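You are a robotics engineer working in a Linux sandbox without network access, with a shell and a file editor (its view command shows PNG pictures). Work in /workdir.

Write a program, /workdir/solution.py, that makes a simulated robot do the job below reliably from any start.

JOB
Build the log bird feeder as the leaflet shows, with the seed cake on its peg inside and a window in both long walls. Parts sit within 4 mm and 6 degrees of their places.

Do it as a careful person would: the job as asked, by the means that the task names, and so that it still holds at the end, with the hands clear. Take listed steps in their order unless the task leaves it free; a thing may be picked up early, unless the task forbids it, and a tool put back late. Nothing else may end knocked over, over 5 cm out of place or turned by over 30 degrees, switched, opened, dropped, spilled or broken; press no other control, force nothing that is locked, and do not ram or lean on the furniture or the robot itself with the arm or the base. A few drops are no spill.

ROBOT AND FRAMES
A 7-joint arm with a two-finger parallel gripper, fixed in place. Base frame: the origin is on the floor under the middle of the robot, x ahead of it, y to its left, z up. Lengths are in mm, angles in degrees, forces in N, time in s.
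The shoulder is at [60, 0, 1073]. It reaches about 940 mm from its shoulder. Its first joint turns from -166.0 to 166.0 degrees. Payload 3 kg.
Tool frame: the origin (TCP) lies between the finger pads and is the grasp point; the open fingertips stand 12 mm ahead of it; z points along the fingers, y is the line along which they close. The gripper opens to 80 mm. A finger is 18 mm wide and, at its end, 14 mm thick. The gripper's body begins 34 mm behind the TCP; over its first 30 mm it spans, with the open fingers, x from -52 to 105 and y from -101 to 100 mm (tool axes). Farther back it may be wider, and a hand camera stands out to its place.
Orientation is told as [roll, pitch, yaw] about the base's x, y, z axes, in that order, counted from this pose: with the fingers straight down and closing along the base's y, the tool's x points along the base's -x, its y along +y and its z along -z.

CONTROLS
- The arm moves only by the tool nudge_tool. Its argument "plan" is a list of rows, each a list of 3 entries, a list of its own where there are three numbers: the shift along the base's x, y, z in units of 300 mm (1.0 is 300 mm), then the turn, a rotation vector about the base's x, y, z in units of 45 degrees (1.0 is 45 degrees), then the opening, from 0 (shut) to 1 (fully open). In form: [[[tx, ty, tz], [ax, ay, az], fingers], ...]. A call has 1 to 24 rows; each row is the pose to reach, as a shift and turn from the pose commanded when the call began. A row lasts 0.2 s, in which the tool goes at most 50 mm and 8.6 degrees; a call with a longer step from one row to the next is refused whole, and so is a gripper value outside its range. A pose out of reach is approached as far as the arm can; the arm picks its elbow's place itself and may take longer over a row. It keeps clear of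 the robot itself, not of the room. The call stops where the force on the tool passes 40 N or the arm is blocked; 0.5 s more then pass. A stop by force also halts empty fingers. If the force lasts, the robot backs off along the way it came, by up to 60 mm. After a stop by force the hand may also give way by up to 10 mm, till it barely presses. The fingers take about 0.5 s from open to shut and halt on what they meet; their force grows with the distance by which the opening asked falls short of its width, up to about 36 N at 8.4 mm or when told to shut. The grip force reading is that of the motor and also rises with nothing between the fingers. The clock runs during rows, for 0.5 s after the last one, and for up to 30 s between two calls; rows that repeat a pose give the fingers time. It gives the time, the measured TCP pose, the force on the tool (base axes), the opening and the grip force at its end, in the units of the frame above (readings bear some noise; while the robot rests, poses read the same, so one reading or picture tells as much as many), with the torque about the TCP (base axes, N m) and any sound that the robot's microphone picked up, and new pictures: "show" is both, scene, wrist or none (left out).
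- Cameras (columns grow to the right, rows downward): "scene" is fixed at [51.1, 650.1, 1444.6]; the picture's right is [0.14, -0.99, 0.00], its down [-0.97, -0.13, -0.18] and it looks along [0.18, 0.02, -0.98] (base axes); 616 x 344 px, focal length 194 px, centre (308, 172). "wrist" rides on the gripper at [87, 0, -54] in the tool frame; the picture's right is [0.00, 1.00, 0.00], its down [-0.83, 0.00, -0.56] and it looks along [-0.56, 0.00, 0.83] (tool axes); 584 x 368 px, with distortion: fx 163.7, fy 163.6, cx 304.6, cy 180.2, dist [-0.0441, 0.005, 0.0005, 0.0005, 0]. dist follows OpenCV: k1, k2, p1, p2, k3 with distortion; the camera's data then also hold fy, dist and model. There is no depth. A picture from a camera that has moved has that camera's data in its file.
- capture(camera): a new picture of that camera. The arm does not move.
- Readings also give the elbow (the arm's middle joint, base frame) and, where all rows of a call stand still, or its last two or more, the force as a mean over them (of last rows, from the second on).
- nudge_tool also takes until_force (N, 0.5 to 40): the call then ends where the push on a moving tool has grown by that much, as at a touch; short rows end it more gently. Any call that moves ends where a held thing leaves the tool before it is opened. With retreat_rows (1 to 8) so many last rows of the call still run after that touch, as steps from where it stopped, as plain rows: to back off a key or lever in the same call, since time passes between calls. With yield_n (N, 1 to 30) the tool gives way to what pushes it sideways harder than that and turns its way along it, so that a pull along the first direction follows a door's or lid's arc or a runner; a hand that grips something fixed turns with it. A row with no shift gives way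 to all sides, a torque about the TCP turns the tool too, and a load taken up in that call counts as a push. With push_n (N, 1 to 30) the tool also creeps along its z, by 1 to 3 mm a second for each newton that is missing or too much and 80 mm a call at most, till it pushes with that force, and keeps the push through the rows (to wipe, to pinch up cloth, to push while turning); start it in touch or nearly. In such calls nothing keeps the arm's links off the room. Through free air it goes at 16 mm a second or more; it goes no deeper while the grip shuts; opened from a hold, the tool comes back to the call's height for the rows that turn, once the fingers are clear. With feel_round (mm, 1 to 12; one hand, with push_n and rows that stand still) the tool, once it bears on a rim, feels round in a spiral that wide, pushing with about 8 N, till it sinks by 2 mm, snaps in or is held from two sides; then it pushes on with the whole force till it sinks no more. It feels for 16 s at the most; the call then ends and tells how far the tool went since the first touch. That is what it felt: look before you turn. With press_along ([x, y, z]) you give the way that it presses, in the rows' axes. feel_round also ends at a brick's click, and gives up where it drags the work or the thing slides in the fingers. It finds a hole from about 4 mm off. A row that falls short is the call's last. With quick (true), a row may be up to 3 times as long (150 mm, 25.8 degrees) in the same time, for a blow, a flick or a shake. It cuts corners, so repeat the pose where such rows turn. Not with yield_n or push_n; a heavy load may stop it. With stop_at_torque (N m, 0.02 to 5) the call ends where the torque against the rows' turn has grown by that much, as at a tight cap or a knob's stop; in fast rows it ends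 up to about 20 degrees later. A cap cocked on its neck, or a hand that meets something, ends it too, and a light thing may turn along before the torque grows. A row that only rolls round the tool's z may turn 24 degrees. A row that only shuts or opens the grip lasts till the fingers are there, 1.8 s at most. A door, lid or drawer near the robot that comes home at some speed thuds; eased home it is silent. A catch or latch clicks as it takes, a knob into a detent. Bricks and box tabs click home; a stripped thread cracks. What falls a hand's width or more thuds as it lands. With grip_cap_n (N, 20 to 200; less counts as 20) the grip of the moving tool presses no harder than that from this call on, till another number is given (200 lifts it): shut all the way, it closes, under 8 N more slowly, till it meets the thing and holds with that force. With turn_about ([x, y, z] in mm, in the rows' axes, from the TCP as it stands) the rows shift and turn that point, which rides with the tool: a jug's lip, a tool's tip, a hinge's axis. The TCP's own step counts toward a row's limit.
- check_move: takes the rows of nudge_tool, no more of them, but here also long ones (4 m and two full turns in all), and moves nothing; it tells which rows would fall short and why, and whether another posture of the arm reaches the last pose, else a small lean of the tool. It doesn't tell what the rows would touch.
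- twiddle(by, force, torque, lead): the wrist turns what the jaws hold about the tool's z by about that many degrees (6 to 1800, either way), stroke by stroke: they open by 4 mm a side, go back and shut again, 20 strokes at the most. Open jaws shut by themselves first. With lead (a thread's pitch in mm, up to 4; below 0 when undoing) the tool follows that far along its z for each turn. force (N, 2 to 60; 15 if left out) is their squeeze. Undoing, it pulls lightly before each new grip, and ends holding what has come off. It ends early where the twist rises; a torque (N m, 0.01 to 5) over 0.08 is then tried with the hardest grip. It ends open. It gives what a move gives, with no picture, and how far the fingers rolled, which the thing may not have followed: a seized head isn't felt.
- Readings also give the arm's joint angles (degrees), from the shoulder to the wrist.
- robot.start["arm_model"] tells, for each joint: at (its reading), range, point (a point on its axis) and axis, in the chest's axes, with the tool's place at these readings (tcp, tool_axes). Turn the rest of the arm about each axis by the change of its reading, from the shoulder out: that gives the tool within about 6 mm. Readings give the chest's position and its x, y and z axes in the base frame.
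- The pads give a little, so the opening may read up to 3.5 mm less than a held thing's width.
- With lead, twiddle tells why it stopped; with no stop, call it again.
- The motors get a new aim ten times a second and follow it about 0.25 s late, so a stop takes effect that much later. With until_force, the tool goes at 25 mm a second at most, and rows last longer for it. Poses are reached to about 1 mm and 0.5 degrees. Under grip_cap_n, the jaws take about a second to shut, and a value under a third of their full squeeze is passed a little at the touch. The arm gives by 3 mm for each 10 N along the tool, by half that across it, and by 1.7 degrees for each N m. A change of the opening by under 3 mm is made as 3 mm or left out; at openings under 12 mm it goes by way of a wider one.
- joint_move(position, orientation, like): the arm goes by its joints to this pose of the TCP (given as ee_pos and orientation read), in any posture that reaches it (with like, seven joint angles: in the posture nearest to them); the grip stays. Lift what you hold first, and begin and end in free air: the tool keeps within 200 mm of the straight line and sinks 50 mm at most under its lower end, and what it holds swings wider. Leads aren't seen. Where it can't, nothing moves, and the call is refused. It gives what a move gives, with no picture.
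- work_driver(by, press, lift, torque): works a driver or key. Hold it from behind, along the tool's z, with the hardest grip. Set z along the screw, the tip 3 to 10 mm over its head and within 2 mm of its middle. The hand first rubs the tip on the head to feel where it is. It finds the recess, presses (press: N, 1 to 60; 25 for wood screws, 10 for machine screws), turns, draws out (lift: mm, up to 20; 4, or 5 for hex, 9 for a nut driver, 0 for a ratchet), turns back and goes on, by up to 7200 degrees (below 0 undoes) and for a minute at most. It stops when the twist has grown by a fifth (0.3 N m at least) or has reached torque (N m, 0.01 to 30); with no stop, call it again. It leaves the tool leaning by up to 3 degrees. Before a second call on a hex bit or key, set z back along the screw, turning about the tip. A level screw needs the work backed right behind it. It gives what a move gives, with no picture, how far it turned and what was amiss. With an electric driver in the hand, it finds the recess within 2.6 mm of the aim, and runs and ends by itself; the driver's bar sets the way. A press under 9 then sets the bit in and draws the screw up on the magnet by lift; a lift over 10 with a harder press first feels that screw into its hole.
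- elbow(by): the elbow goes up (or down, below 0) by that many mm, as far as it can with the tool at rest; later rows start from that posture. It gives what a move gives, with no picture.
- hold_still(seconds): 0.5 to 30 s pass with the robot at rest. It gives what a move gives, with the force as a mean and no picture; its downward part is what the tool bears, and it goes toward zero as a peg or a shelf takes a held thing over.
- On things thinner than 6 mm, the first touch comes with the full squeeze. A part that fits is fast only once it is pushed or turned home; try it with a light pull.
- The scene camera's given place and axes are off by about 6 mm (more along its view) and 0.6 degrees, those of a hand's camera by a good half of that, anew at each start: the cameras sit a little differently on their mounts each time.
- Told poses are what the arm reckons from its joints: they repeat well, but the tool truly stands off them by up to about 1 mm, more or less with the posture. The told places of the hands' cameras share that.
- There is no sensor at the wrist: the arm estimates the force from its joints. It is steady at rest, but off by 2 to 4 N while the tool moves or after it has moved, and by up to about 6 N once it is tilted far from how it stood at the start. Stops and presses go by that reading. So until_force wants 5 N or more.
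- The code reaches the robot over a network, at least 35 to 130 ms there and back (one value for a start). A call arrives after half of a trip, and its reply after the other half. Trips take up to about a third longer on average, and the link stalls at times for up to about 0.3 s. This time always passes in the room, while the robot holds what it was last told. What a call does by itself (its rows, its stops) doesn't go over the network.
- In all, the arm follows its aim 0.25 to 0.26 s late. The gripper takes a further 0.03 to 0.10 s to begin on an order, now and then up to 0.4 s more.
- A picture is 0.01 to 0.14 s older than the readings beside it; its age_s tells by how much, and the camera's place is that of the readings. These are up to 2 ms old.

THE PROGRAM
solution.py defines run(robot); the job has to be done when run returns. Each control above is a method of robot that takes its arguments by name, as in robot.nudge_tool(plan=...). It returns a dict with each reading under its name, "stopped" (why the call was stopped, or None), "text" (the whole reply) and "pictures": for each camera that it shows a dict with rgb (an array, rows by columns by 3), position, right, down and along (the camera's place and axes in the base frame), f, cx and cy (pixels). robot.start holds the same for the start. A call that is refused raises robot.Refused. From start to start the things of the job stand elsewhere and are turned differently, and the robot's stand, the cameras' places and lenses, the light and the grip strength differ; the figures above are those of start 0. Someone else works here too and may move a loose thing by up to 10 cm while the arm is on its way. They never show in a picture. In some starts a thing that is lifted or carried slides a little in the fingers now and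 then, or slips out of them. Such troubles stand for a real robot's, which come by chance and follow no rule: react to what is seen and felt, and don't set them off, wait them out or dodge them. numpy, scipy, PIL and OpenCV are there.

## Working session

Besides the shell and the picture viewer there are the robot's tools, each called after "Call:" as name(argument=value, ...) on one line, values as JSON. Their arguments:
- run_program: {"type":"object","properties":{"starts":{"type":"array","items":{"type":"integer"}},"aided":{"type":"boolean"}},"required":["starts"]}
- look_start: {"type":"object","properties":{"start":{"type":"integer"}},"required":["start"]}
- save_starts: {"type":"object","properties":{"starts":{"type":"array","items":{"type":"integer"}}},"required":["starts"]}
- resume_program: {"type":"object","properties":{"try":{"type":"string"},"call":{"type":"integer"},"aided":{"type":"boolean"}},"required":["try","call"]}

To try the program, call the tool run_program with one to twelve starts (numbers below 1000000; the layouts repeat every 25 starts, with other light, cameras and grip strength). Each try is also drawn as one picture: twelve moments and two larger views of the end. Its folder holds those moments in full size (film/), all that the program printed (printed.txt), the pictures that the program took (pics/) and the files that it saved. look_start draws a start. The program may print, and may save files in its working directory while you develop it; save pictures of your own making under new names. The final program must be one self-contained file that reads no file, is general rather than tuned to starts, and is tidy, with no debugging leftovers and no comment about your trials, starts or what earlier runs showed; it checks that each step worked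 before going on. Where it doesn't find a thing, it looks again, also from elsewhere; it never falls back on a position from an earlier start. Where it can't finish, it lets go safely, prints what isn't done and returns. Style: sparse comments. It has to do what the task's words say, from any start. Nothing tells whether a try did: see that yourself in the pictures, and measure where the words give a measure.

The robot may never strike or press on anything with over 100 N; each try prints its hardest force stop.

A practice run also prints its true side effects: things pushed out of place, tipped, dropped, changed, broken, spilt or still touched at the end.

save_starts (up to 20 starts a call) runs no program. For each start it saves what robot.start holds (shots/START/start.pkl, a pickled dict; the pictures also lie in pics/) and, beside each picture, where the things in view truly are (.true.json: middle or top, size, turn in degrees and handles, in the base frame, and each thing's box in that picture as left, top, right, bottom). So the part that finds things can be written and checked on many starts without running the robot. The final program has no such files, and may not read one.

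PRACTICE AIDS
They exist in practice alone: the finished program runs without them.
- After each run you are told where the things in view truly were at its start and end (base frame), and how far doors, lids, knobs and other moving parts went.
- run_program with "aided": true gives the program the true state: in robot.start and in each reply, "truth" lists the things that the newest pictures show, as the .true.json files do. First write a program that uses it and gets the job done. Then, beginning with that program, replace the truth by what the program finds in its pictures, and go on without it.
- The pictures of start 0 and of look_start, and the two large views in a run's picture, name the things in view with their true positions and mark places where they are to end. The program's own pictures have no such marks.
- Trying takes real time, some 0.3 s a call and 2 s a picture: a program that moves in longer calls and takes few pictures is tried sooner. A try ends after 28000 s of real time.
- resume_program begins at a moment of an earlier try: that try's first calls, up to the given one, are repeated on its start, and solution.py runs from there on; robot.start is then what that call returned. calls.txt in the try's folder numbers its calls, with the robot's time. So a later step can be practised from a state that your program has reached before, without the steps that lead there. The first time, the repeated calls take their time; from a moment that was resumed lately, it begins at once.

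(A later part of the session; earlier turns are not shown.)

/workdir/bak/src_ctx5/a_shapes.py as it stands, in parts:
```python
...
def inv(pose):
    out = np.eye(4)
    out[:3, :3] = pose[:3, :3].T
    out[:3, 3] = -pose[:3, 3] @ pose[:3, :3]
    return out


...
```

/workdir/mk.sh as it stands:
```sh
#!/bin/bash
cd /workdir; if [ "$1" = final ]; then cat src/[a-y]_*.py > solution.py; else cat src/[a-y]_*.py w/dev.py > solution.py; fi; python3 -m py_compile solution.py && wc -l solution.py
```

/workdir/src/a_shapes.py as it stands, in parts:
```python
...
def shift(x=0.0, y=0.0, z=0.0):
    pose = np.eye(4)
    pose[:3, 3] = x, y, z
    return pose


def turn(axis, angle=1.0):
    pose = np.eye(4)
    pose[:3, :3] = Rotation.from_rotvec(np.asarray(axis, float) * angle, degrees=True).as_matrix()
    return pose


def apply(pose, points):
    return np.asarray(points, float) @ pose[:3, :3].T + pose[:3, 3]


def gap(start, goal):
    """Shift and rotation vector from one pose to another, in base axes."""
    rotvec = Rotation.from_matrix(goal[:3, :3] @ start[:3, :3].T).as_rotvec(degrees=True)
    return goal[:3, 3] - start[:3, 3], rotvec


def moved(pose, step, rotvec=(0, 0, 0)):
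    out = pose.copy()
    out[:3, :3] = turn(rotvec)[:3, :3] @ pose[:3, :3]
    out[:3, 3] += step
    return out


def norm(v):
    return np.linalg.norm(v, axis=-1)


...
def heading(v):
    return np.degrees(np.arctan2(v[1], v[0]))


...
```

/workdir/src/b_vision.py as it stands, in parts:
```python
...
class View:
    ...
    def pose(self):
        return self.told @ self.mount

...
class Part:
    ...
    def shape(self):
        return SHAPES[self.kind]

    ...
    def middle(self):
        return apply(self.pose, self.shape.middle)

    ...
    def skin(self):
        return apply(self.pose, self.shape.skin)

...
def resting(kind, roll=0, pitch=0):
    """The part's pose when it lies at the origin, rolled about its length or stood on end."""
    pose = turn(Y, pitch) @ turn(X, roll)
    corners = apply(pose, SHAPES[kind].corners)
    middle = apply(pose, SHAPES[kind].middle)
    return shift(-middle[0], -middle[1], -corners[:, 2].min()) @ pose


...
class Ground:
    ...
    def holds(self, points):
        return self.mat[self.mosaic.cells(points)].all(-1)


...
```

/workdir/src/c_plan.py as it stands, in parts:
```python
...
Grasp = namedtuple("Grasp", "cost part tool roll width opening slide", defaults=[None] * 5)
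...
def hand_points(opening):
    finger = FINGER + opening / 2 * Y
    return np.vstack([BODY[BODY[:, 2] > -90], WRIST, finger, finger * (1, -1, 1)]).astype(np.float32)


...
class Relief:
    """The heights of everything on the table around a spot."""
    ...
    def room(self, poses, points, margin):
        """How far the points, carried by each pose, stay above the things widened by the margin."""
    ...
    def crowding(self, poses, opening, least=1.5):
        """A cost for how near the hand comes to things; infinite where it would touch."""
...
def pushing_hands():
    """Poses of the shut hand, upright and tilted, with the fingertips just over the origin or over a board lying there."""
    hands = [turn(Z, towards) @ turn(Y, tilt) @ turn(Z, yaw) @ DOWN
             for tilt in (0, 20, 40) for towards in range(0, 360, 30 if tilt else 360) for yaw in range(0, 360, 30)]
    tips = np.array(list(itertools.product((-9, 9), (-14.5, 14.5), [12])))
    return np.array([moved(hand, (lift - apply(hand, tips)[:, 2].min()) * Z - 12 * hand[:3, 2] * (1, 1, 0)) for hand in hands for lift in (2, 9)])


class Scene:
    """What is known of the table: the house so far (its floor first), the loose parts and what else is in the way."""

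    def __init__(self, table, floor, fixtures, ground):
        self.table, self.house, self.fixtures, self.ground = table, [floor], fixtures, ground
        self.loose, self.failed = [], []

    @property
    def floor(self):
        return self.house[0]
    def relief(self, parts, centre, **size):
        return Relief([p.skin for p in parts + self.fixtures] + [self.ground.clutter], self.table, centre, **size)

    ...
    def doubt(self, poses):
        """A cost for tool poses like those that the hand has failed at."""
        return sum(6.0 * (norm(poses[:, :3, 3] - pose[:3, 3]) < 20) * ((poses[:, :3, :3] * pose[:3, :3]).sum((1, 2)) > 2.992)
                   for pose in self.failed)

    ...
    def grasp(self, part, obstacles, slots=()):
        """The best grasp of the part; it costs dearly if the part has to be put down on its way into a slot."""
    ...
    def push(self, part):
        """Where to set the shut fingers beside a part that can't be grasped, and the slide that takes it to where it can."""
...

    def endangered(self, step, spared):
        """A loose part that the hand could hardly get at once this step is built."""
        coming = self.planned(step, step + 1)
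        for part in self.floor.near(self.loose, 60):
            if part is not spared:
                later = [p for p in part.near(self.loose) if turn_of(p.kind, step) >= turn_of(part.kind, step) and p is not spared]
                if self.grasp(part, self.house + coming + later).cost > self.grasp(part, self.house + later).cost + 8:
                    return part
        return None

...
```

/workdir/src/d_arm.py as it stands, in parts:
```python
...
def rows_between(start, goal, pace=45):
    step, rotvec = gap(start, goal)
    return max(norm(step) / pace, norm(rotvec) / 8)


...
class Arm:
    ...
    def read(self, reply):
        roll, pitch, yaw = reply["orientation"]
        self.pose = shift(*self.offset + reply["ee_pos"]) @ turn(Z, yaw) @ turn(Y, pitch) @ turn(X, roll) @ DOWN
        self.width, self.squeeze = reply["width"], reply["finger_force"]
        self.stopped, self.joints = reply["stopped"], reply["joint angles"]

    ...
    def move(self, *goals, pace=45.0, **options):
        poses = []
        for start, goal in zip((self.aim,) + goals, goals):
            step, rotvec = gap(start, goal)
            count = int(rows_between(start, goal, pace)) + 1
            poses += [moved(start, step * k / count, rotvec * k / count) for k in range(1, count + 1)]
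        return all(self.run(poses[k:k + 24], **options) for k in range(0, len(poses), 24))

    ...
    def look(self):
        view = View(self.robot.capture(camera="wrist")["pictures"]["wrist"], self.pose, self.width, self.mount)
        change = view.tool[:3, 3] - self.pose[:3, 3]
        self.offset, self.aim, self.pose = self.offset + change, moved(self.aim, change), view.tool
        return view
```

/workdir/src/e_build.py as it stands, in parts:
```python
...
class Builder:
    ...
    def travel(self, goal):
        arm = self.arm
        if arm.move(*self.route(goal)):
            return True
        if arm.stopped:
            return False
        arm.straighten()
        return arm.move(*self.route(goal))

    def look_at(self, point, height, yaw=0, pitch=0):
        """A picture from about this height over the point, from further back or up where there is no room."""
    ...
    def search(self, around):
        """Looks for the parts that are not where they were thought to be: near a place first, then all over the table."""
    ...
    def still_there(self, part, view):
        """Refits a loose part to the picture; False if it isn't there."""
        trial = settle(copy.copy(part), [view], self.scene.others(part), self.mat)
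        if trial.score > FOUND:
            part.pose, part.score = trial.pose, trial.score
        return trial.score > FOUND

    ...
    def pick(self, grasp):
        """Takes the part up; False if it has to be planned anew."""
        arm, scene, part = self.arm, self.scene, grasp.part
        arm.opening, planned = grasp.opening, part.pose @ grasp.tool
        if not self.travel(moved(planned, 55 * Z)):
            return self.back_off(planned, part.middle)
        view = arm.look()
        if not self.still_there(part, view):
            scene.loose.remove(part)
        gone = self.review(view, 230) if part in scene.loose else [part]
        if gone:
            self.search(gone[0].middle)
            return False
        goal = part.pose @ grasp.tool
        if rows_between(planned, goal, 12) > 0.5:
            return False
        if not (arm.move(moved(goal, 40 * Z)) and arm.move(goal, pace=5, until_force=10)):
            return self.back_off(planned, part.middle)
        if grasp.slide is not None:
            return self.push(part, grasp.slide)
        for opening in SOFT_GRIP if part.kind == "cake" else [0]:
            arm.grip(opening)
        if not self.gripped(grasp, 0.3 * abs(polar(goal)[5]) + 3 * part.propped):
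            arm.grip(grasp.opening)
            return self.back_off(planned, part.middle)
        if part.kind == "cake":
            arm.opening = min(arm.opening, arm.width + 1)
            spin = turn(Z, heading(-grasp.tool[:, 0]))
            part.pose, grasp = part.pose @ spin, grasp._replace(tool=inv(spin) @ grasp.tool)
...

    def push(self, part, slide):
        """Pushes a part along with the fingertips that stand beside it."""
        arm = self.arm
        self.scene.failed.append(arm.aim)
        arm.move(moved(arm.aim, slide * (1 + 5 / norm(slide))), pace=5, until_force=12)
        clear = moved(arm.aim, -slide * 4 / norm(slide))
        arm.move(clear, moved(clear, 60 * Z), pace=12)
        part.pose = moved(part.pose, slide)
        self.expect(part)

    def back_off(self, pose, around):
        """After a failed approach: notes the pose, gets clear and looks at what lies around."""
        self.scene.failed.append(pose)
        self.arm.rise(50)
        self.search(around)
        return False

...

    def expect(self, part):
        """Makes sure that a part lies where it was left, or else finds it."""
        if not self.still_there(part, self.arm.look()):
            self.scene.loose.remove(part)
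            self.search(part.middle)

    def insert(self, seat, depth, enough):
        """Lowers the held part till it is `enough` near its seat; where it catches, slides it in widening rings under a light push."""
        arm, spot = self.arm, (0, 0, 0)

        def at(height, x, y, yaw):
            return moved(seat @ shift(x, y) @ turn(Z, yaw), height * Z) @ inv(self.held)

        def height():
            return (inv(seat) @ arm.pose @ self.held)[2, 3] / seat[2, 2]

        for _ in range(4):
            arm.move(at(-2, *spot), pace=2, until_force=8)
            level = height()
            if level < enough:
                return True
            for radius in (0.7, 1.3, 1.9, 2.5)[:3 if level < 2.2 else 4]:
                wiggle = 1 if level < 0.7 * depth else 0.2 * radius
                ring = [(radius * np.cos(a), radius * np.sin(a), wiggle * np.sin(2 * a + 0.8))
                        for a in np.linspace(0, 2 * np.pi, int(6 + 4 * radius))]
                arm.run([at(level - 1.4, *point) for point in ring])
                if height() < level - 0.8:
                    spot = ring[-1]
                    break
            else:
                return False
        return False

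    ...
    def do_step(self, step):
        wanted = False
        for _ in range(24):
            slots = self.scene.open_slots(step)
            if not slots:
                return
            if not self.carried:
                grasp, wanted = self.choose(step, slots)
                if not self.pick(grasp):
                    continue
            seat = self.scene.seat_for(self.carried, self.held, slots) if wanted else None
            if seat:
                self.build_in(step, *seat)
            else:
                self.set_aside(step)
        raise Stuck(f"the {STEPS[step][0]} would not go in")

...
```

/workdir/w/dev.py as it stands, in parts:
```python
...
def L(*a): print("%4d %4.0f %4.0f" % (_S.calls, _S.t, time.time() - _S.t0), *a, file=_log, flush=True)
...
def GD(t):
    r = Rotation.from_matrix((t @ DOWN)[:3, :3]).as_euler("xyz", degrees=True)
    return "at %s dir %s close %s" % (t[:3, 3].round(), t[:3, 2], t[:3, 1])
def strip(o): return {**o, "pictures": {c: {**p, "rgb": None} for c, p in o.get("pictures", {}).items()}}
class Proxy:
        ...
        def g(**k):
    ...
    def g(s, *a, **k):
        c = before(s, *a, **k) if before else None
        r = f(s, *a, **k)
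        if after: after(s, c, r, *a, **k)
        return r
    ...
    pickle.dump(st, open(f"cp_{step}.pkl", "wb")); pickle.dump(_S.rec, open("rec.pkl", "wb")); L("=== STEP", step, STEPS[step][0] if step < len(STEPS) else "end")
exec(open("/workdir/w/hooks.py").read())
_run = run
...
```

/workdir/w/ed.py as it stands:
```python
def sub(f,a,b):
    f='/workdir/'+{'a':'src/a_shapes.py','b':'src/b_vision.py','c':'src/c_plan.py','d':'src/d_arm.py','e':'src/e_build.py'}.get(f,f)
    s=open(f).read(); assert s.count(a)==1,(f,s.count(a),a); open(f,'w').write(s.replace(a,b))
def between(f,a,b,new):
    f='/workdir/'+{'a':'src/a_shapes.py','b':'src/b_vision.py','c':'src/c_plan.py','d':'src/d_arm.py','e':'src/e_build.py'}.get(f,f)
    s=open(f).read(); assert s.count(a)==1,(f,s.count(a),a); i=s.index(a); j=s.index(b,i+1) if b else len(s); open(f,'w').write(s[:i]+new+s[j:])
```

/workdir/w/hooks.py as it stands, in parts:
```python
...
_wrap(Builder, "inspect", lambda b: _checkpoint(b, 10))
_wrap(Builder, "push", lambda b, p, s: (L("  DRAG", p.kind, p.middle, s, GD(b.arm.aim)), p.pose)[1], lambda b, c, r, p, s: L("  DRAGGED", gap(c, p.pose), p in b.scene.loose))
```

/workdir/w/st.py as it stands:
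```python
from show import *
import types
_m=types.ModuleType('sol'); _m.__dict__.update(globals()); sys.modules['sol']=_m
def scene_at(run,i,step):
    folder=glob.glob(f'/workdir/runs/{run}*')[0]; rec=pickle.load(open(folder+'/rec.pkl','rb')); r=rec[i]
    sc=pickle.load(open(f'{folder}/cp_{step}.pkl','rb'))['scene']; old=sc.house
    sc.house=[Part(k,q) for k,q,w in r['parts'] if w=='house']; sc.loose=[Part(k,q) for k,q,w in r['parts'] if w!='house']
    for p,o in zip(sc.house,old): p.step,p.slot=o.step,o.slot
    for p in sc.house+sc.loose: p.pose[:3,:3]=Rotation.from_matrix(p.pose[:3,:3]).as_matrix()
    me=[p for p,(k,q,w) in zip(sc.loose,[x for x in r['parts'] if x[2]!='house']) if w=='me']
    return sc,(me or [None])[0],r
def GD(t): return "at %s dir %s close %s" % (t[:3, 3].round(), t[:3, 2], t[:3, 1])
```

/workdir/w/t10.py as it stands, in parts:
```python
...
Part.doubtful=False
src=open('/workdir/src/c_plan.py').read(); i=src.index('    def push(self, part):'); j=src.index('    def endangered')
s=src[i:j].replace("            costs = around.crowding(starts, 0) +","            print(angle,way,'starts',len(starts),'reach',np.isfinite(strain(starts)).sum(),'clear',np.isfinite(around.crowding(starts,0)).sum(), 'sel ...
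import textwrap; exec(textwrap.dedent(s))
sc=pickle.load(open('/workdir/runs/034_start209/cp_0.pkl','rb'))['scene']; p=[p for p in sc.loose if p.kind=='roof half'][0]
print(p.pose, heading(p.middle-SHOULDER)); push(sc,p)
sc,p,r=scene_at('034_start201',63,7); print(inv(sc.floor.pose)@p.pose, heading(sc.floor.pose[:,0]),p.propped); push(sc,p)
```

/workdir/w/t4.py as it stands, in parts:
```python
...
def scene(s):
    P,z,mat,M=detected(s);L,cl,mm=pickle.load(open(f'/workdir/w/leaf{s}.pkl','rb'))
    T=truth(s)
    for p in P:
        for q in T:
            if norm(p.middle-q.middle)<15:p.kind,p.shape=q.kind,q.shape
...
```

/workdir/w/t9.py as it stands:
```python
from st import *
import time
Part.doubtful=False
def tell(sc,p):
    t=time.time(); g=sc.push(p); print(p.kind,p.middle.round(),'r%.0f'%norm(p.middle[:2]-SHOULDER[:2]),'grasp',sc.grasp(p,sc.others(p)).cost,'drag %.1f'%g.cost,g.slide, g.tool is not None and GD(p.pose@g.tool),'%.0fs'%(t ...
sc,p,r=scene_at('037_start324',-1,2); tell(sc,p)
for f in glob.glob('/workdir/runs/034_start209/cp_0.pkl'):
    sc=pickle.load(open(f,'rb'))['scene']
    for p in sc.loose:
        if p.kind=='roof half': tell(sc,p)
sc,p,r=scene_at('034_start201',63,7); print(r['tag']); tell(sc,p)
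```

View /workdir/w/a.png

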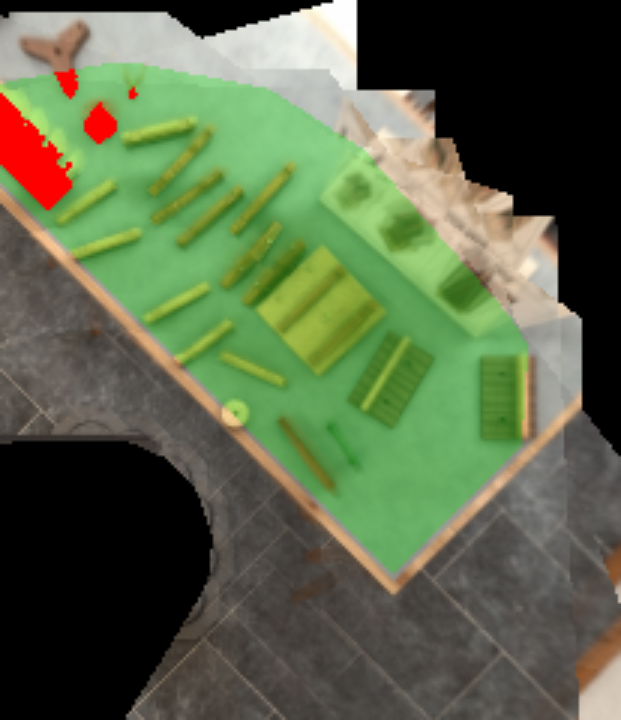

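```bash
cd /workdir/w && cat > e1.py <<'EOF'
from ed import *
between('c','''    def push(self, part):''','''    def endangered(self, step, spared):''','''    def push(self, part):
        """Where to set the shut fingers beside a part that can't be grasped, and the slide that takes it to where it can."""
        others, best, half = self.others(part), Grasp(np.inf, part), part.shape.high[0]
        around, itself = self.relief(others, part.middle), Relief([part.skin], self.table, part.middle, 200)
        centre = shift(*part.middle[:2], self.table) @ turn(Z, heading(part.pose[:, 0]))
        lying = centre @ resting(part.kind) if part.propped else part.pose
        for angle, x in [(0, 0), (180, 0), *itertools.product((90, -90, 60, 120, -60, -120), half * np.array([0, 0.5, -0.5, 0.85, -0.85]))]:
            way, hands = (centre @ turn(Z, angle))[:3, 0], centre @ shift(x) @ pushing_hands()
            poses = np.array([shift(*-back * way) @ hands for back in range(int(half) + 30, -20, -4)])
            first_touch = np.argmin([itself.room(row, hand_points(0)[::4], 3) > 0 for row in poses], axis=0)
            starts = poses[first_touch - 1, np.arange(len(hands))][first_touch > 0]
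            starts = starts[itself.room(starts, hand_points(0), 2) > 0]
            costs = around.crowding(starts, 0) + self.doubt(starts) + 20 * (1 + starts[:, 2, 2]) + abs(x) / 20 + 4 * (angle % 90 > 0)
            starts, costs = starts[np.argsort(costs)[:40]], np.sort(costs)[:40]
            for length in range(30, 61 if x else 181, 30):
                motion = pushed(part, apply(centre, x * X), length * way)
                costs = np.maximum(costs, around.crowding(shift(*length * way) @ starts, 0))
                if (costs.min(initial=np.inf) >= best.cost or around.room(motion[None], part.skin[::20] + 3 * Z, 0)[0] < 0
                        or not self.ground.holds(apply(motion, part.middle + 20 * np.array([X, -X, Y, -Y])))):
                    break
                total = costs.min() + length / 15 + self.grasp(Part(part.kind, motion @ lying), others).cost
                if total < best.cost:
                    best = Grasp(total, part, inv(part.pose) @ starts[costs.argmin()], opening=0, slide=length * way)
        return best

''')
sub('c','''class Scene:
''','''def pushed(part, spot, slide):
    """Roughly how a lying part moves when a spot of it is pushed along."""
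    gyration, lever = 0.55 * part.shape.high[0], np.cross(spot - part.middle, slide)[2] / norm(slide)
    step = slide / (1 + (lever / gyration) ** 2)
    return shift(*part.middle + step) @ turn(Z, np.degrees(norm(step) * lever / gyration ** 2)) @ shift(*-part.middle)


class Scene:
''')
sub('e','''        arm = self.arm
        self.scene.failed.append(arm.aim)
''','''        arm = self.arm
        self.scene.failed.append(arm.aim)
        part.pose = pushed(part, arm.aim[:3, 3], slide) @ part.pose
''')
sub('e','''        part.pose = moved(part.pose, slide)
''','')
EOF
python3 e1.py; cat >> t9.py <<'EOF'
sc.loose=[q for q in sc.loose if q is p or q.kind!='gable']; tell(sc,p)
EOF
OMP_NUM_THREADS=1 python3 t9.py
```

```text
notch-up log [396. 783. 750.] r852 grasp inf drag 150.1 [-51.92 -30.07   0.  ] at [404. 788. 765.] dir [ 0.56  0.32 -0.77] close [ 0.5  -0.87 -0.  ] 14s
roof half [871. 301. 750.] r866 grasp inf drag 27.3 [-59.99  -0.94   0.  ] at [908. 232. 768.] dir [ 0.64  0.01 -0.77] close [-0.37 -0.87 -0.32] 11s
roof half [637. 338. 750.] r669 grasp 1.3333333333333335 drag 3.3 [15.48 25.7   0.  ] at [588. 256. 762.] dir [ 0.  0. -1.] close [-0.86  0.52  0.  ] 11s
spot
gable [628.  21. 760.] r569 grasp inf drag inf None False 14s
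gable [628.  21. 760.] r569 grasp inf drag 36.7 [-179.68  -10.81    0.  ] at [728.  34. 768.] dir [ 0.04 -0.64 -0.77] close [-0.89  0.33 -0.32] 14s
```

```bash
cd /workdir && ./mk.sh
```

```text
1888 solution.py
```

Call:
run_program(starts=[209,324])

```text
start 209: the program ran to its end; ended at 162 s after 49 calls; force stops 0; side effects: none; picture: runs/039_start209/film.png
truly, at the start (base frame, mm): 
truly, at the end (base frame, mm): 
The bird feeder is built.
real 209 s, 16 pictures

start 324: the program ran to its end; ended at 168 s after 51 calls; force stops 0; side effects: none; picture: runs/039_start324/film.png
truly, at the start (base frame, mm): feeder floor middle [470.0, 343.0, 758.0], turned -45.0 degrees; seed cake middle [645.0, 102.0, 752.0], turned 120.0 degrees; short log middle [88.0, 564.0, 752.0], turned 44.0 degrees; short log middle [147.0, 486.0, 752.0], turned -109.0 degrees; window log middle [311.0, 824.0, 752.0], turned 113.0 degrees; window log middle [250.0, 656.0, 752.0], turned 30.0 degrees; short log middle [151.0, 719.0, 752.0], turned 33.0 degrees; short log middle [187.0, 394.0, 752.0], turned 20.0 degrees; window log middle [307.0, 625.0, 752.0], turned 46.0 degrees; window log middle [335.0, 599.0, 752.0], turned 45.0 degrees; short log middle [302.0, 274.0, 752.0], turned -96.0 degrees; short log middle [251.0, 361.0, 752.0], turned 45.0 degrees; gable middle [431.0, 539.0, 764.0], turned -151.0 degrees; roof half middle [668.0, 279.0, 750.0], turned -39.0 degrees; gable middle [570.0, 462.0, 764.0], turned 120.0 degrees; roof half middle [825.0, 181.0, 750.0], turned 167.0 degrees
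truly, at the end (base frame, mm): feeder floor middle [470.0, 343.0, 758.0], turned -45.0 degrees; seed cake middle [645.0, 102.0, 752.0], turned 120.0 degrees; short log middle [88.0, 564.0, 752.0], turned 44.0 degrees; short log middle [147.0, 486.0, 752.0], turned -109.0 degrees; window log middle [292.0, 817.0, 752.0], turned 97.0 degrees; window log middle [250.0, 656.0, 752.0], turned 30.0 degrees; short log middle [151.0, 719.0, 752.0], turned 33.0 degrees; short log middle [187.0, 394.0, 752.0], turned 20.0 degrees; window log middle [307.0, 625.0, 752.0], turned 46.0 degrees; window log middle [335.0, 599.0, 752.0], turned 45.0 degrees; short log middle [302.0, 274.0, 752.0], turned -96.0 degrees; short log middle [251.0, 361.0, 752.0], turned 45.0 degrees; gable middle [431.0, 539.0, 764.0], turned -151.0 degrees; roof half middle [668.0, 279.0, 750.0], turned -39.0 degrees; gable middle [584.0, 438.0, 764.0], turned 119.0 degrees; roof half middle [797.0, 188.0, 750.0], turned 165.0 degrees
The bird feeder is built.
real 214 s, 16 pictures
```

```bash
cd /workdir/runs && for d in 039_*; do echo $d; grep -E 'DRAG|STOP|SEARCHED|there|Error|BACK' $d/log.txt | cut -c1-170; done
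```

```text
039_start209
   7   22   30   there False roof half 0.77 [ 0. -0. -0. -0.  0.  0.]
  10   30   37   SEARCHED [('roof half', array([871., 301., 750.]), 0.78, array([ 0., -0.,  1.]), False)] missing []
  12   49   65   there True short log 0.70 [ 0.61  0.22 -0.    0.    0.    0.11]
  14   53   68   DRAG short log [173.77 825.16 752.62] [  6.72 -29.24   0.  ] at [134. 836. 766.] dir [ 0.1   0.33 -0.94] close [-0.97 -0.2  -0.17]
  17   57   73   there False short log 0.70 [ 0.  0.  0.  0.  0. -0.]
  19   59   77   SEARCHED [('short log', array([181., 804., 753.]), 0.6, array([0., 0., 1.]), False)] missing []
  19   59   77   DRAGGED (array([  3.48, -15.15,   0.  ]), array([ 0.  , -0.  , 22.63])) False
  21   77  103   there True gable 0.56 [ 0.26 -0.69 -0.    0.    0.   -0.09]
  23   80  106   DRAG gable [357.5  585.68 765.16] [19.75 22.58  0.  ] at [289. 508. 762.] dir [-0. -0. -1.] close [-0.66 -0.75  0.  ]
  26   84  111   there True gable 0.59 [-3.11  0.61 -0.    0.    0.    0.12]
  26   84  111   DRAGGED (array([17.24, 20.65, -0.  ]), array([-0.  ,  0.  , -0.01])) True
  28  101  135   there False notch-up log 0.66 [ 0. -0.  0. -0. -0.  0.]
  30  103  138   SEARCHED [('notch-up log', array([217., 769., 753.]), 0.63, array([-0.,  0.,  1.]), False)] missing []
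  32  126  166   there True ridge 0.67 [ 0.69 -0.07 -0.    0.   -0.   -0.06]
  34  130  168   DRAG ridge [469.01 191.68 760.42] [-18.6   23.54   0.  ] at [535. 108. 762.] dir [-0.  0. -1.] close [ 0.37  0.93 -0.  ]
  37  134  173   there False ridge 0.67 [-0. -0.  0. -0. -0. -0.]
  39  136  176   SEARCHED [('ridge', array([451., 208., 760.]), 0.82, array([-0., -0.,  1.]), False)] missing []
  39  136  176   DRAGGED (array([-18.6 ,  23.54,   0.  ]), array([ 0.  , -0.  , -0.09])) False
  41  151  198   there True perch 0.69 [ 0.14 -0.15  0.   -0.    0.   -0.07]
  43  154  200   DRAG perch [540.77 209.83 758.07] [-16.37  25.14   0.  ] at [576. 155. 762.] dir [ 0. -0. -1.] close [0.45 0.89 0.  ]
  46  158  204   there False perch 0.69 [ 0.  0.  0. -0. -0.  0.]
  48  161  208   SEARCHED [('perch', array([522., 227., 758.]), 0.68, array([-0., -0.,  1.]), False)] missing []
  48  161  208   DRAGGED (array([-16.37,  25.14,   0.  ]), array([-0. ,  0. , -0.2])) False
039_start324
   6   22   31   there True roof half 0.60 [ 0.56  0.68  0.    0.   -0.   -0.05]
   8   26   34   DRAG roof half [825.17 180.91 750.62] [-29.21   6.84   0.  ] at [833. 175. 766.] dir [ 0.23  0.25 -0.94] close [-0.95  0.25 -0.17]
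  11   30   39   there True roof half 0.57 [-0.02 -1.81  0.    0.   -0.    1.  ]
  11   30   39   DRAGGED (array([-27.29,   6.27,   0.  ]), array([ 0.,  0., -2.])) True
  14   51   69   there False short log 0.73 [ 0. -0.  0. -0. -0.  0.]
  16   53   73   SEARCHED [('short log', array([152., 719., 753.]), 0.72, array([-0.,  0.,  1.]), False)] missing []
  18   71   99   there True gable 0.54 [-0.62 -0.44  0.   -0.    0.    0.08]
  20   74  102   DRAG gable [571.74 461.2  765.46] [ 14.79 -26.1    0.  ] at [520. 552. 762.] dir [ 0. -0. -1.] close [-0.49  0.87 -0.  ]
  23   79  106   there True gable 0.57 [ 2.54  0.44  0.   -0.    0.   -0.32]
  23   79  106   DRAGGED (array([ 13.15, -24.12,   0.  ]), array([-0.  , -0.  , -0.21])) True
  25   96  131   there True notch-up log 0.69 [ 0.43  0.2   0.    0.   -0.    0.03]
  27   99  133   DRAG notch-up log [311.53 823.82 752.92] [-27.61 -11.73   0.  ] at [348. 792. 766.] dir [ 0.21  0.27 -0.94] close [-0.41  0.9   0.17]
  30  104  138   there False notch-up log 0.69 [ 0. -0.  0. -0. -0.  0.]
  32  106  142   SEARCHED [('notch-up log', array([293., 817., 753.]), 0.63, array([-0., -0.,  1.]), False)] missing []
  32  106  142   DRAGGED (array([-14.46,  -6.14,   0.  ]), array([ -0.  ,   0.  , -18.81])) False
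  34  130  172   there True ridge 0.63 [-0.26 -0.22 -0.    0.    0.   -0.06]
  36  133  175   DRAG ridge [555.53  48.83 760.72] [-27.65  11.63   0.  ] at [654.   7. 762.] dir [-0. -0. -1.] close [-0.12  0.99 -0.  ]
  39  137  179   there False ridge 0.63 [ 0.  0.  0.  0.  0. -0.]
  41  138  181   SEARCHED [('ridge', array([531.,  55., 761.]), 0.73, array([ 0., -0.,  1.]), False)] missing []
  41  138  181   DRAGGED (array([-27.65,  11.63,   0.  ]), array([-0.  , -0.  , -0.08])) False
  43  155  203   there True perch 0.72 [ 0.37 -0.39  0.   -0.   -0.   -0.05]
  45  158  205   DRAG perch [372.37 180.21 758.37] [13.48 26.8   0.  ] at [361. 158. 762.] dir [-0.  0. -1.] close [-0.45 -0.89 -0.  ]
  48  162  209   there False perch 0.72 [ 0. -0.  0.  0.  0.  0.]
  50  166  213   SEARCHED [('perch', array([383., 201., 749.]), 0.68, array([-0.,  1.,  0.]), False)] missing []
  50  166  213   DRAGGED (array([13.48, 26.8 ,  0.  ]), array([ 0.  , -0.  , -0.05])) False
```

```bash
cd /workdir/w && cat > e1.py <<'EOF'
from ed import *
sub('e','''        if grasp.slide is not None:
            return self.push(part, grasp.slide)
''','')
sub('e','''        if gone:
            self.search(gone[0].middle)
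            return False
''','''        if gone:
            return self.back_off(planned, gone[0].middle)
''')
between('e','''    def push(self, part, slide):''','''    def back_off(self, pose, around):''','''    def push(self, plan):
        """Pushes a part along with the shut fingers."""
        arm, part, planned = self.arm, plan.part, plan.part.pose @ plan.tool
        if not self.expect(part, self.look_at(part.middle, 150)) or rows_between(planned, part.pose @ plan.tool, 12) > 0.5:
            return
        arm.opening, start, slack = 0, part.pose @ plan.tool, 5 * plan.slide / norm(plan.slide)
        if not (self.travel(moved(start, 40 * Z)) and arm.move(start, pace=5, until_force=10)):
            return self.back_off(planned, part.middle)
        arm.move(moved(start, plan.slide + slack), pace=5, until_force=12)
        arm.move(moved(arm.aim, -slack), moved(arm.aim, 60 * Z - slack), pace=12)
        self.scene.failed.append(planned)
        part.pose = pushed(part, start[:3, 3], plan.slide) @ part.pose
        self.expect(part, self.look_at(part.middle, 150))

''')
between('e','''    def expect(self, part):''','''    def insert(self''','''    def expect(self, part, view):
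        """Whether a part lies where it should; if not, it is looked for."""
        if self.still_there(part, view):
            return True
        self.scene.loose.remove(part)
        self.search(part.middle)
        return False

''')
sub('e','''            self.expect(part)
''','''            self.expect(part, arm.look())
''')
sub('e','''                if not self.pick(grasp):
                    continue
''','''                if not (self.pick if grasp.slide is None else self.push)(grasp):
                    continue
''')
sub('w/hooks.py','''lambda b, p, s: (L("  DRAG", p.kind, p.middle, s, GD(b.arm.aim)), p.pose)[1], lambda b, c, r, p, s: L("  DRAGGED", gap(c, p.pose), p in b.scene.loose))''','''lambda b, g: (L("  DRAG", g.part.kind, g.part.middle, g.slide, GD(g.part.pose @ g.tool)), g.part.pose)[1], lambda b, c, r, g: L("  DRAGGED", gap(c, g.part.pose), g.part in b.scene.loose))''')
EOF
python3 e1.py; echo > ../dev.txt; cd ..; ./mk.sh; cd w; for s in 303 306 307 310 313 322; do echo "## $s"; grep -B22 -A3 'INSERT FAILED' ../runs/037_start$s/log.txt | grep -E 'pick|held|slot|insert|INSERT|down|ring|house' | head -22 | cut -c11-150; done
```

```text
1891 solution.py
## 303
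 964   held 0.78 [-0.35  0.17  0.55  0.04  0.03 -0.09] w 17.3
 964   house True [0.48] [-0.    0.29  0.2   0.   -0.    0.01]
 964   slot [-0.67  0.31 -0.    0.   -0.    0.01]
 968   insert from [-0.09 -0.47  8.96  0.04 -0.07  0.03]
 972      down [ 0.31  0.13 -0.04  0.04 -0.07  0.03] [-0.5, -2.7, 6.2]
 972   inserted
 981   house True [0.51] [-0.3  -0.26 -0.18 -0.   -0.   -0.13]
 981   slot [ 0.59 -0.33 -0.   -0.    0.    0.07]
 986 pick perch [811. -98. 758.] c6.0 at [ 0.  0. 32.] dir [ 0.  0. -1.] close [0. 1. 0.] open 32
1006   held 0.59 [-0.13  0.22  0.41 -0.05 -0.02 -0.32] w 9.3
1006   house True [0.49] [ 0.12  0.16 -0.07 -0.    0.    0.21]
1006   slot [-0.  0.  0. -0. -0.  0.]
1009   insert from [-0.24  0.61 14.89 -0.05  0.18 -0.26]
1014      down [-0.24 -0.19  1.39 -0.05  0.18 -0.26] [-0.1, -2.3, 1.4]
1020      ring [-0.24 -0.24  1.39 -0.15  0.18  0.14] [0.0, -3.5, 3.6]
1029      ring [ 0.06  0.11  1.39 -0.05  0.18  0.24] [-1.3, -1.8, 3.1]
1039      ring [0.06 0.06 1.29 0.05 0.18 0.14] [-1.4, -3.3, 3.1]
1039   INSERT FAILED
1046   held 0.62 [-0.08 -0.14  0.14 -0.03 -0.02 -0.25] w 9.3
1046   house True [0.49] [ 0.56 -0.1   0.07 -0.    0.    0.26]
1046   slot [-0.  0.  0. -0. -0. -0.]
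## 306
 730   held 0.79 [ 0.31 -0.18  0.37  0.02  0.05  0.06] w 16.9
 730   house True [0.44] [ 0.47  0.13  0.57  0.   -0.    0.05]
 731   slot [-0.03  0.16  0.    0.   -0.    0.03]
 734   insert from [-0.45  0.11  9.05  0.12  0.25  0.17]
 740      down [-0.3   0.29  0.45  0.02  0.05  0.17] [-0.9, -1.4, 5.5]
 740   inserted
 751   house True [0.46] [-0.26 -0.08 -0.04  0.   -0.    0.08]
 751   slot [-0.06  0.21  0.    0.   -0.    0.07]
 751 === STEP 4 notch-down log
 754 pick notch-down log [294. 672. 753.] c2.9 at [-27.   0.  23.] dir [ 0.  0. -1.] close [0. 1. 0.] open 32
 764   there True notch-down log 0.71 [ 0.11 -0.58  0.   -0.    0.   -0.01]
 792   held 0.50 [-0.59  0.11 -0.49  0.02  1.88 -0.06] w 17.6
 792   house True [0.52] [-0.3  -0.06 -0.36  0.   -0.    0.08]
 792   slot [-0.32 -0.31  0.    0.    0.    0.02]
 798   insert from [ 0.32  0.61  8.59  0.02  0.08 -0.11]
 806      down [ 0.64  0.43  1.23  0.12 -0.22 -0.11] [-1.1, 0.8, 1.2]
 817      ring [ 0.75  0.23  1.13  0.12 -0.22  0.39] [-0.1, -1.1, 3.8]
 833      ring [ 0.89  0.18  1.03  0.12 -0.22  0.29] [-0.5, -3.1, 6.0]
 850      ring [ 1.08 -0.19  0.73  0.12 -0.22  0.29] [-1.6, -3.2, 5.4]
 850   INSERT FAILED
 857   held 0.50 [ 0.11  0.01 -0.14  0.1   0.07 -0.05] w 17.6
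 857   house True [0.5] [-0.1  -0.19  0.4   0.   -0.    0.02]
## 307
1248      down [ 0.47 -0.14  5.37 -0.31  0.15 -0.22] [-0.9, 0.4, 0.7]
1257      ring [ 1.26 -0.26  4.63 -0.31  0.25 -0.22] [0.0, 0.3, 0.0]
1271      ring [ 2.06 -0.14  4.4  -0.31  0.35  0.18] [0.2, -0.3, -1.5]
1278      down [ 1.6  -0.14  0.03 -0.31  0.25  0.18] [1.5, -0.1, 1.6]
1278   inserted
1292   house True [0.41] [-0.21 -0.2   0.01 -0.   -0.   -0.09]
1292   slot [ 0.48  0.67 -0.   -0.   -0.   -0.22]
1292 pick ridge [468. 208. 761.] c0.0 at [ 0.  0. 20.] dir [ 0.  0. -1.] close [0. 1. 0.] open 36
1320   held 0.59 [-5.58 -0.07  0.64  0.06 -0.4  -0.51] w 13.8
1320   house True [0.45] [ 0.34  0.14  0.29  0.   -0.    0.02]
1321   slot [-0.1   0.42 -0.    0.   -0.    0.04]
1325   insert from [-0.29  0.5  23.08 -0.03  0.2  -0.02]
1336      down [ 0.52  0.62  8.03 -0.03 -0.3  -0.02] [0.4, 0.7, 0.8]
1347      ring [ 0.7  -0.23  7.73 -0.23 -0.3   0.38] [2.2, 0.1, 5.0]
1361      ring [ 1.25 -0.24  7.96 -0.23 -0.    0.28] [1.2, -1.2, 3.3]
1376      ring [ 2.59 -0.26  7.64 -0.13 -0.2   0.38] [1.2, 0.4, 4.5]
1395      ring [ 2.96 -0.47  7.75 -0.13 -0.1   0.48] [1.6, 1.5, 0.8]
1395   INSERT FAILED
1405   held 0.57 [ 0.89  0.06 -0.02 -0.03 -0.24  0.02] w 13.8
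1405   house True [0.45] [-0.1  -0.14 -0.32  0.   -0.    0.21]
1405   slot [-0.21  0.47 -0.    0.    0.    0.12]
1410   insert from [ 0.25 -0.26 23.21 -0.16 -0.15 -0.2 ]
## 310
 613   held 0.46 [ 0.13  0.16  0.73 -0.08  0.12 -0.11] w 17.5
 613   house True [0.51] [-0.03  0.33  0.11  0.   -0.   -0.06]
 613   slot [ 0.55  0.06 -0.   -0.    0.   -0.02]
 618   insert from [ 0.13 -0.62  8.74 -0.19  0.32  0.13]
 624      down [ 0.38 -0.43  0.13 -0.08  0.02  0.13] [-0.1, -1.5, 7.2]
 624   inserted
 633   house True [0.58] [-0.31 -0.02 -0.12 -0.   -0.   -0.1 ]
 633   slot [-0.51 -0.08 -0.    0.   -0.   -0.03]
 634 pick short log [104. 357. 752.] c1.3 at [ 0.  0. 20.] dir [ 0.  0. -1.] close [0. 1. 0.] open 40
 661   held 0.60 [ 0.32  0.3  -1.72  0.14 -1.38  0.02] w 17.1
 661   house True [0.52] [ 0.21  0.24  0.19 -0.   -0.    0.1 ]
 661   slot [ 0.24 -0.31 -0.    0.    0.   -0.22]
 665   insert from [-0.43  0.13  9.04 -0.06 -0.08  0.19]
 671      down [ 0.53 -0.34  2.14 -0.16 -0.28  0.19] [-1.5, -2.0, 4.1]
 678      ring [ 1.05 -0.58  1.74 -0.06 -0.58  0.49] [-0.6, -1.3, 5.0]
 689      ring [ 1.43 -0.87  2.04 -0.06 -0.48  0.49] [1.4, -3.7, 5.1]
 699      ring [ 1.43 -1.35  2.14 -0.26 -0.38  0.49] [0.7, -3.7, 5.6]
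 699   INSERT FAILED
 706   held 0.54 [-0.03 -0.01  0.06  0.11 -0.62  0.02] w 17.1
 706   house True [0.54] [ 0.52 -0.09 -0.07 -0.   -0.   -0.04]
 706   slot [ 0.25 -0.34 -0.    0.    0.   -0.11]
 710   insert from [ 0.16 -0.01  8.98 -0.26  0.1   0.25]
## 313
1187   held 0.64 [-0.17  0.35  0.32 -0.08  0.12  0.07] w 17.6
1188   house True [0.41] [ 0.11  0.41  0.3   0.   -0.    0.16]
1188   slot [ 0.11 -0.35  0.   -0.    0.    0.14]
1191   insert from [ 0.78  0.24  9.12  0.02  0.02 -0.25]
1197      down [ 0.24  0.32 -0.38  0.02  0.12 -0.25] [-0.6, -0.8, 1.5]
1197   inserted
1207   house True [0.47] [-0.1  -0.26 -0.03  0.   -0.   -0.02]
1207   slot [ 0.1  -0.37  0.   -0.    0.    0.12]
1211 pick ridge [541.  63. 760.] c0.0 at [ 0.  0. 20.] dir [ 0.  0. -1.] close [0. 1. 0.] open 36
1242   held 0.57 [ 0.57  0.16  0.84 -0.03 -0.56 -0.2 ] w 13.7
1243   house True [0.52] [ 0.22  0.27 -0.42  0.    0.   -0.08]
1243   slot [-0.43 -0.38  0.    0.    0.    0.33]
1249   insert from [-0.08  0.33 23.94  0.07 -0.36 -0.21]
1261      down [ 0.35  0.48  1.44  0.07 -0.36 -0.21] [-0.6, 0.7, 2.5]
1271      ring [ 0.59  0.01  1.24  0.17 -0.46  0.49] [0.3, -1.8, 0.7]
1283      ring [ 0.91 -0.2   1.14  0.17 -0.36  0.49] [0.1, -1.9, 5.3]
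1299      ring [ 1.12 -0.31  1.14  0.07 -0.36  0.29] [0.1, -1.5, 2.6]
1299   INSERT FAILED
1306   held 0.56 [ 0.02  0.   -0.01  0.   -0.06 -0.04] w 13.7
1306   house True [0.46] [-0.07  0.    0.36  0.    0.    0.06]
1306   slot [-0.53 -0.27  0.    0.    0.    0.44]
## 322
1216   house True [0.37] [ 0.25  0.34 -0.03  0.   -0.   -0.17]
1216   slot [ 0.63  0.2   0.   -0.    0.   -0.05]
1218 pick perch [ 789. -159.  758.] c6.1 at [-9.  0. 32.] dir [ 0.  0. -1.] close [0. 1. 0.] open 32
1235   held 0.57 [ 0.48  0.38  0.49  0.07 -0.33  0.03] w 9.1
1239   held 0.54 [-0.4  -0.25  0.19 -0.11  0.25  0.01] w 9.1
1256 pick perch [ 784. -159.  758.] c6.1 at [-9.  0. 32.] dir [ 0.  0. -1.] close [0. 1. 0.] open 32
1281   held 0.69 [-0.57  0.36 -1.54  0.03  1.61  0.28] w 9.1
1282   house True [0.27, 0.27] [-0.55 -0.57 -0.42  0.    0.    0.19]
1282   slot [ 0. -0.  0. -0. -0. -0.]
1288   insert from [-0.33  0.99 15.14 -0.07  0.11  0.14]
1295      down [-0.49  0.1   1.54 -0.17  0.11  0.14] [-1.7, 0.0, 0.1]
1302      ring [ 0.22 -0.24  1.07 -0.17 -0.09  0.34] [-3.6, -4.1, 5.6]
1312      ring [ 0.22 -0.22  1.07 -0.17 -0.09  0.44] [-3.7, -2.4, 4.8]
1323      ring [ 0.55 -0.03  1.07 -0.07 -0.09  0.34] [-2.9, -1.9, 2.9]
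1323   INSERT FAILED
1331   held 0.72 [-0.07 -0.    0.07 -0.02 -0.01  0.02] w 9.1
1332   house True [0.27, 0.3] [-0.68 -0.55 -0.23  0.   -0.   -0.32]
1332   slot [ 0. -0.  0.  0.  0.  0.]
```

```bash
cd /workdir/w && python3 show.py 037_start307 | tr '|' '\n' | grep ridge | tr '\n' '|'; grep -n -A60 'pick ridge' ../runs/037_start307/log.txt | grep -E 'held|there|pick|insert' | cut -c1-150 | head -16
```

```text
 72 there ridge | 73 held ridge | 74 slot ridge | 75 held ridge | 76 slot ridge | 77 held ridge | 78 slot ridge | 79 held ridge | 80 slot ridge | 82 seated ridge |211: 306  504 1292 pick ridge [468. 208. 761.] c0.0 at [ 0.  0. 20.] dir [ 0.  0. -1.] close [0. 1. 0.] open 36
212- 308  508 1298   there True ridge 0.64 [ 0.15 -0.46 -0.   -0.    0.   -0.05]
214- 314  518 1320   held 0.59 [-5.58 -0.07  0.64  0.06 -0.4  -0.51] w 13.8
218- 316  520 1325   insert from [-0.29  0.5  23.08 -0.03  0.2  -0.02]
225- 323  537 1405   held 0.57 [ 0.89  0.06 -0.02 -0.03 -0.24  0.02] w 13.8
228- 325  539 1410   insert from [ 0.25 -0.26 23.21 -0.16 -0.15 -0.2 ]
235- 332  556 1495   held 0.57 [ 0.56  0.08  0.09 -0.04 -0.28  0.08] w 13.8
238- 334  558 1501   insert from [-0.03  0.22 23.3  -0.31 -0.02 -0.06]
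245- 342  581 1600   held 0.45 [ 4.61 -0.32 -0.49 -0.39  0.52  0.12] w 13.8
249- 344  583 1606   insert from [-0.82  0.01 23.78 -0.2   0.19  0.01]
251- 345  586 1618   inserted
257- 351  595 1639 pick roof half [556. 377. 751.] c3.8 at [27. 17. 21.] dir [-0.17  0.   -0.98] close [0. 1. 0.] open 33
258- 354  603 1650   there True roof half 0.77 [ 0.05 -0.15  0.   -0.   -0.    0.02]
261- 359  609 1660   held 0.75 [-0.04 -0.14  0.82  0.2  -0.19 -0.23] w 11.6
262- 361  612 1668   held 0.76 [ 0.76  0.02 -1.9   0.06 -2.71  0.09] w 11.6
264- 366  618 1681   there True roof half 0.77 [ 0.22 -0.15  0.   -0.    0.   -0.15]
```

```bash
cd /workdir/w && K=3 C=60,270,200,410 N=2 python3 show.py 037_start307 73 79
```

```text
(no output)
```

View /workdir/w/a.png

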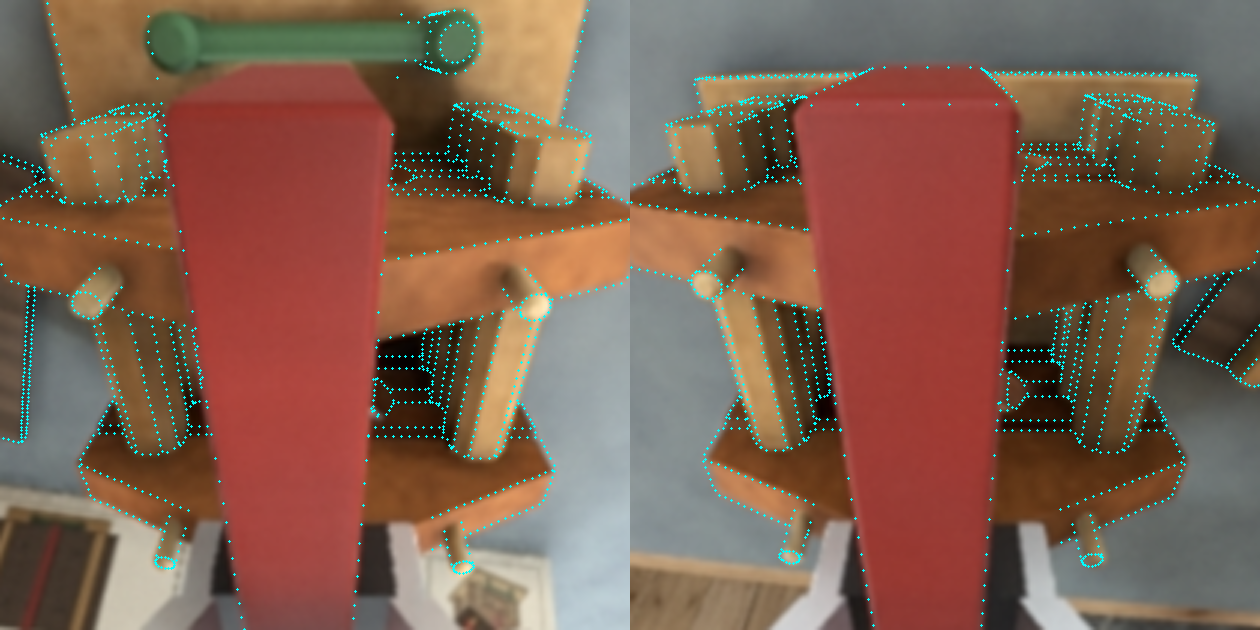

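```bash
cd /workdir/w && cat > t12.py <<'EOF'
import glob,re,numpy as np
for f in sorted(glob.glob('/workdir/runs/03[147]_*/log.txt')):
    L=open(f).read().split('\n'); pick=None
    for i,l in enumerate(L):
        if ' pick ' in l: pick=l; n=0
        m=re.search(r'held ([\d.]+) \[(.*?)\]',l)
        if m:
            v=np.array(m.group(2).split(),float); n+=1
            if abs(v[0])>1.6 or abs(v[2])>3 or abs(v[4])>4:
                nxt=[x for x in L[i+1:i+14] if 'insert' in x.lower() or 'down [' in x or 'ring [' in x]
                out=next((x[16:].strip() for x in nxt if 'insert' in x.lower() and 'from' not in x),'-')
                print(f.split('/')[-2][4:],re.sub(r'\[.*?\] c[\d.]+','',pick[21:]).split('close')[0],n,m.group(1),v,out,sum('ring' in x for x in nxt))
EOF
python3 t12.py | cut -c1-170
```

```text
start153 hort log  at [ 0.  0. 20.] dir [ 0.  0. -1.]  1 0.73 [-0.21  0.65 -5.67  0.35  0.33  0.25] inserted 0
start169 hort log  at [ 0.  0. 20.] dir [ 0.  0. -1.]  1 0.77 [ 0.16 -0.01 -6.44  0.23 -0.32  0.13] inserted 0
start201 hort log  at [ 0.  0. 20.] dir [ 0.  0. -1.]  1 0.67 [-0.43  0.44 -3.98  0.14 -0.11  0.11] inserted 0
start203 able  at [ 0.  0. 26.] dir [ 0.  0. -1.]  1 0.11 [-2.75  0.26  0.2  -0.33  1.33  0.19] - 0
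start208 able  at [ 0.  0. 26.] dir [ 0.  0. -1.]  1 0.59 [-1.64  0.24 -1.21 -0.37  1.71  0.15] inserted 3
start208 able  at [ 0.  0. 26.] dir [ 0.  0. -1.]  1 0.60 [-1.71  0.46 -1.19  0.25  1.68 -0.06] inserted 0
start300 oof half  at [-0. 17. 20.] dir [ 0.  0. -1.]  1 0.48 [ 0.17 -0.18 -5.    0.09 -0.02  0.12] inserted 0
start301 erch  at [ 0.  0. 32.] dir [ 0.  0. -1.]  1 0.46 [ 0.1  -0.51 -4.19  0.76  0.35  0.15] - 0
start307 otch-down log  at [36.  0. 26.] dir [ 0.  0. -1.]  1 0.45 [ 1.77 -0.08 -5.13  0.08 -6.83  0.07] inserted 0
start307 idge  at [ 0.  0. 20.] dir [ 0.  0. -1.]  1 0.59 [-5.58 -0.07  0.64  0.06 -0.4  -0.51] INSERT FAILED 4
start307 idge  at [ 0.  0. 20.] dir [ 0.  0. -1.]  4 0.45 [ 4.61 -0.32 -0.49 -0.39  0.52  0.12] inserted 0
```

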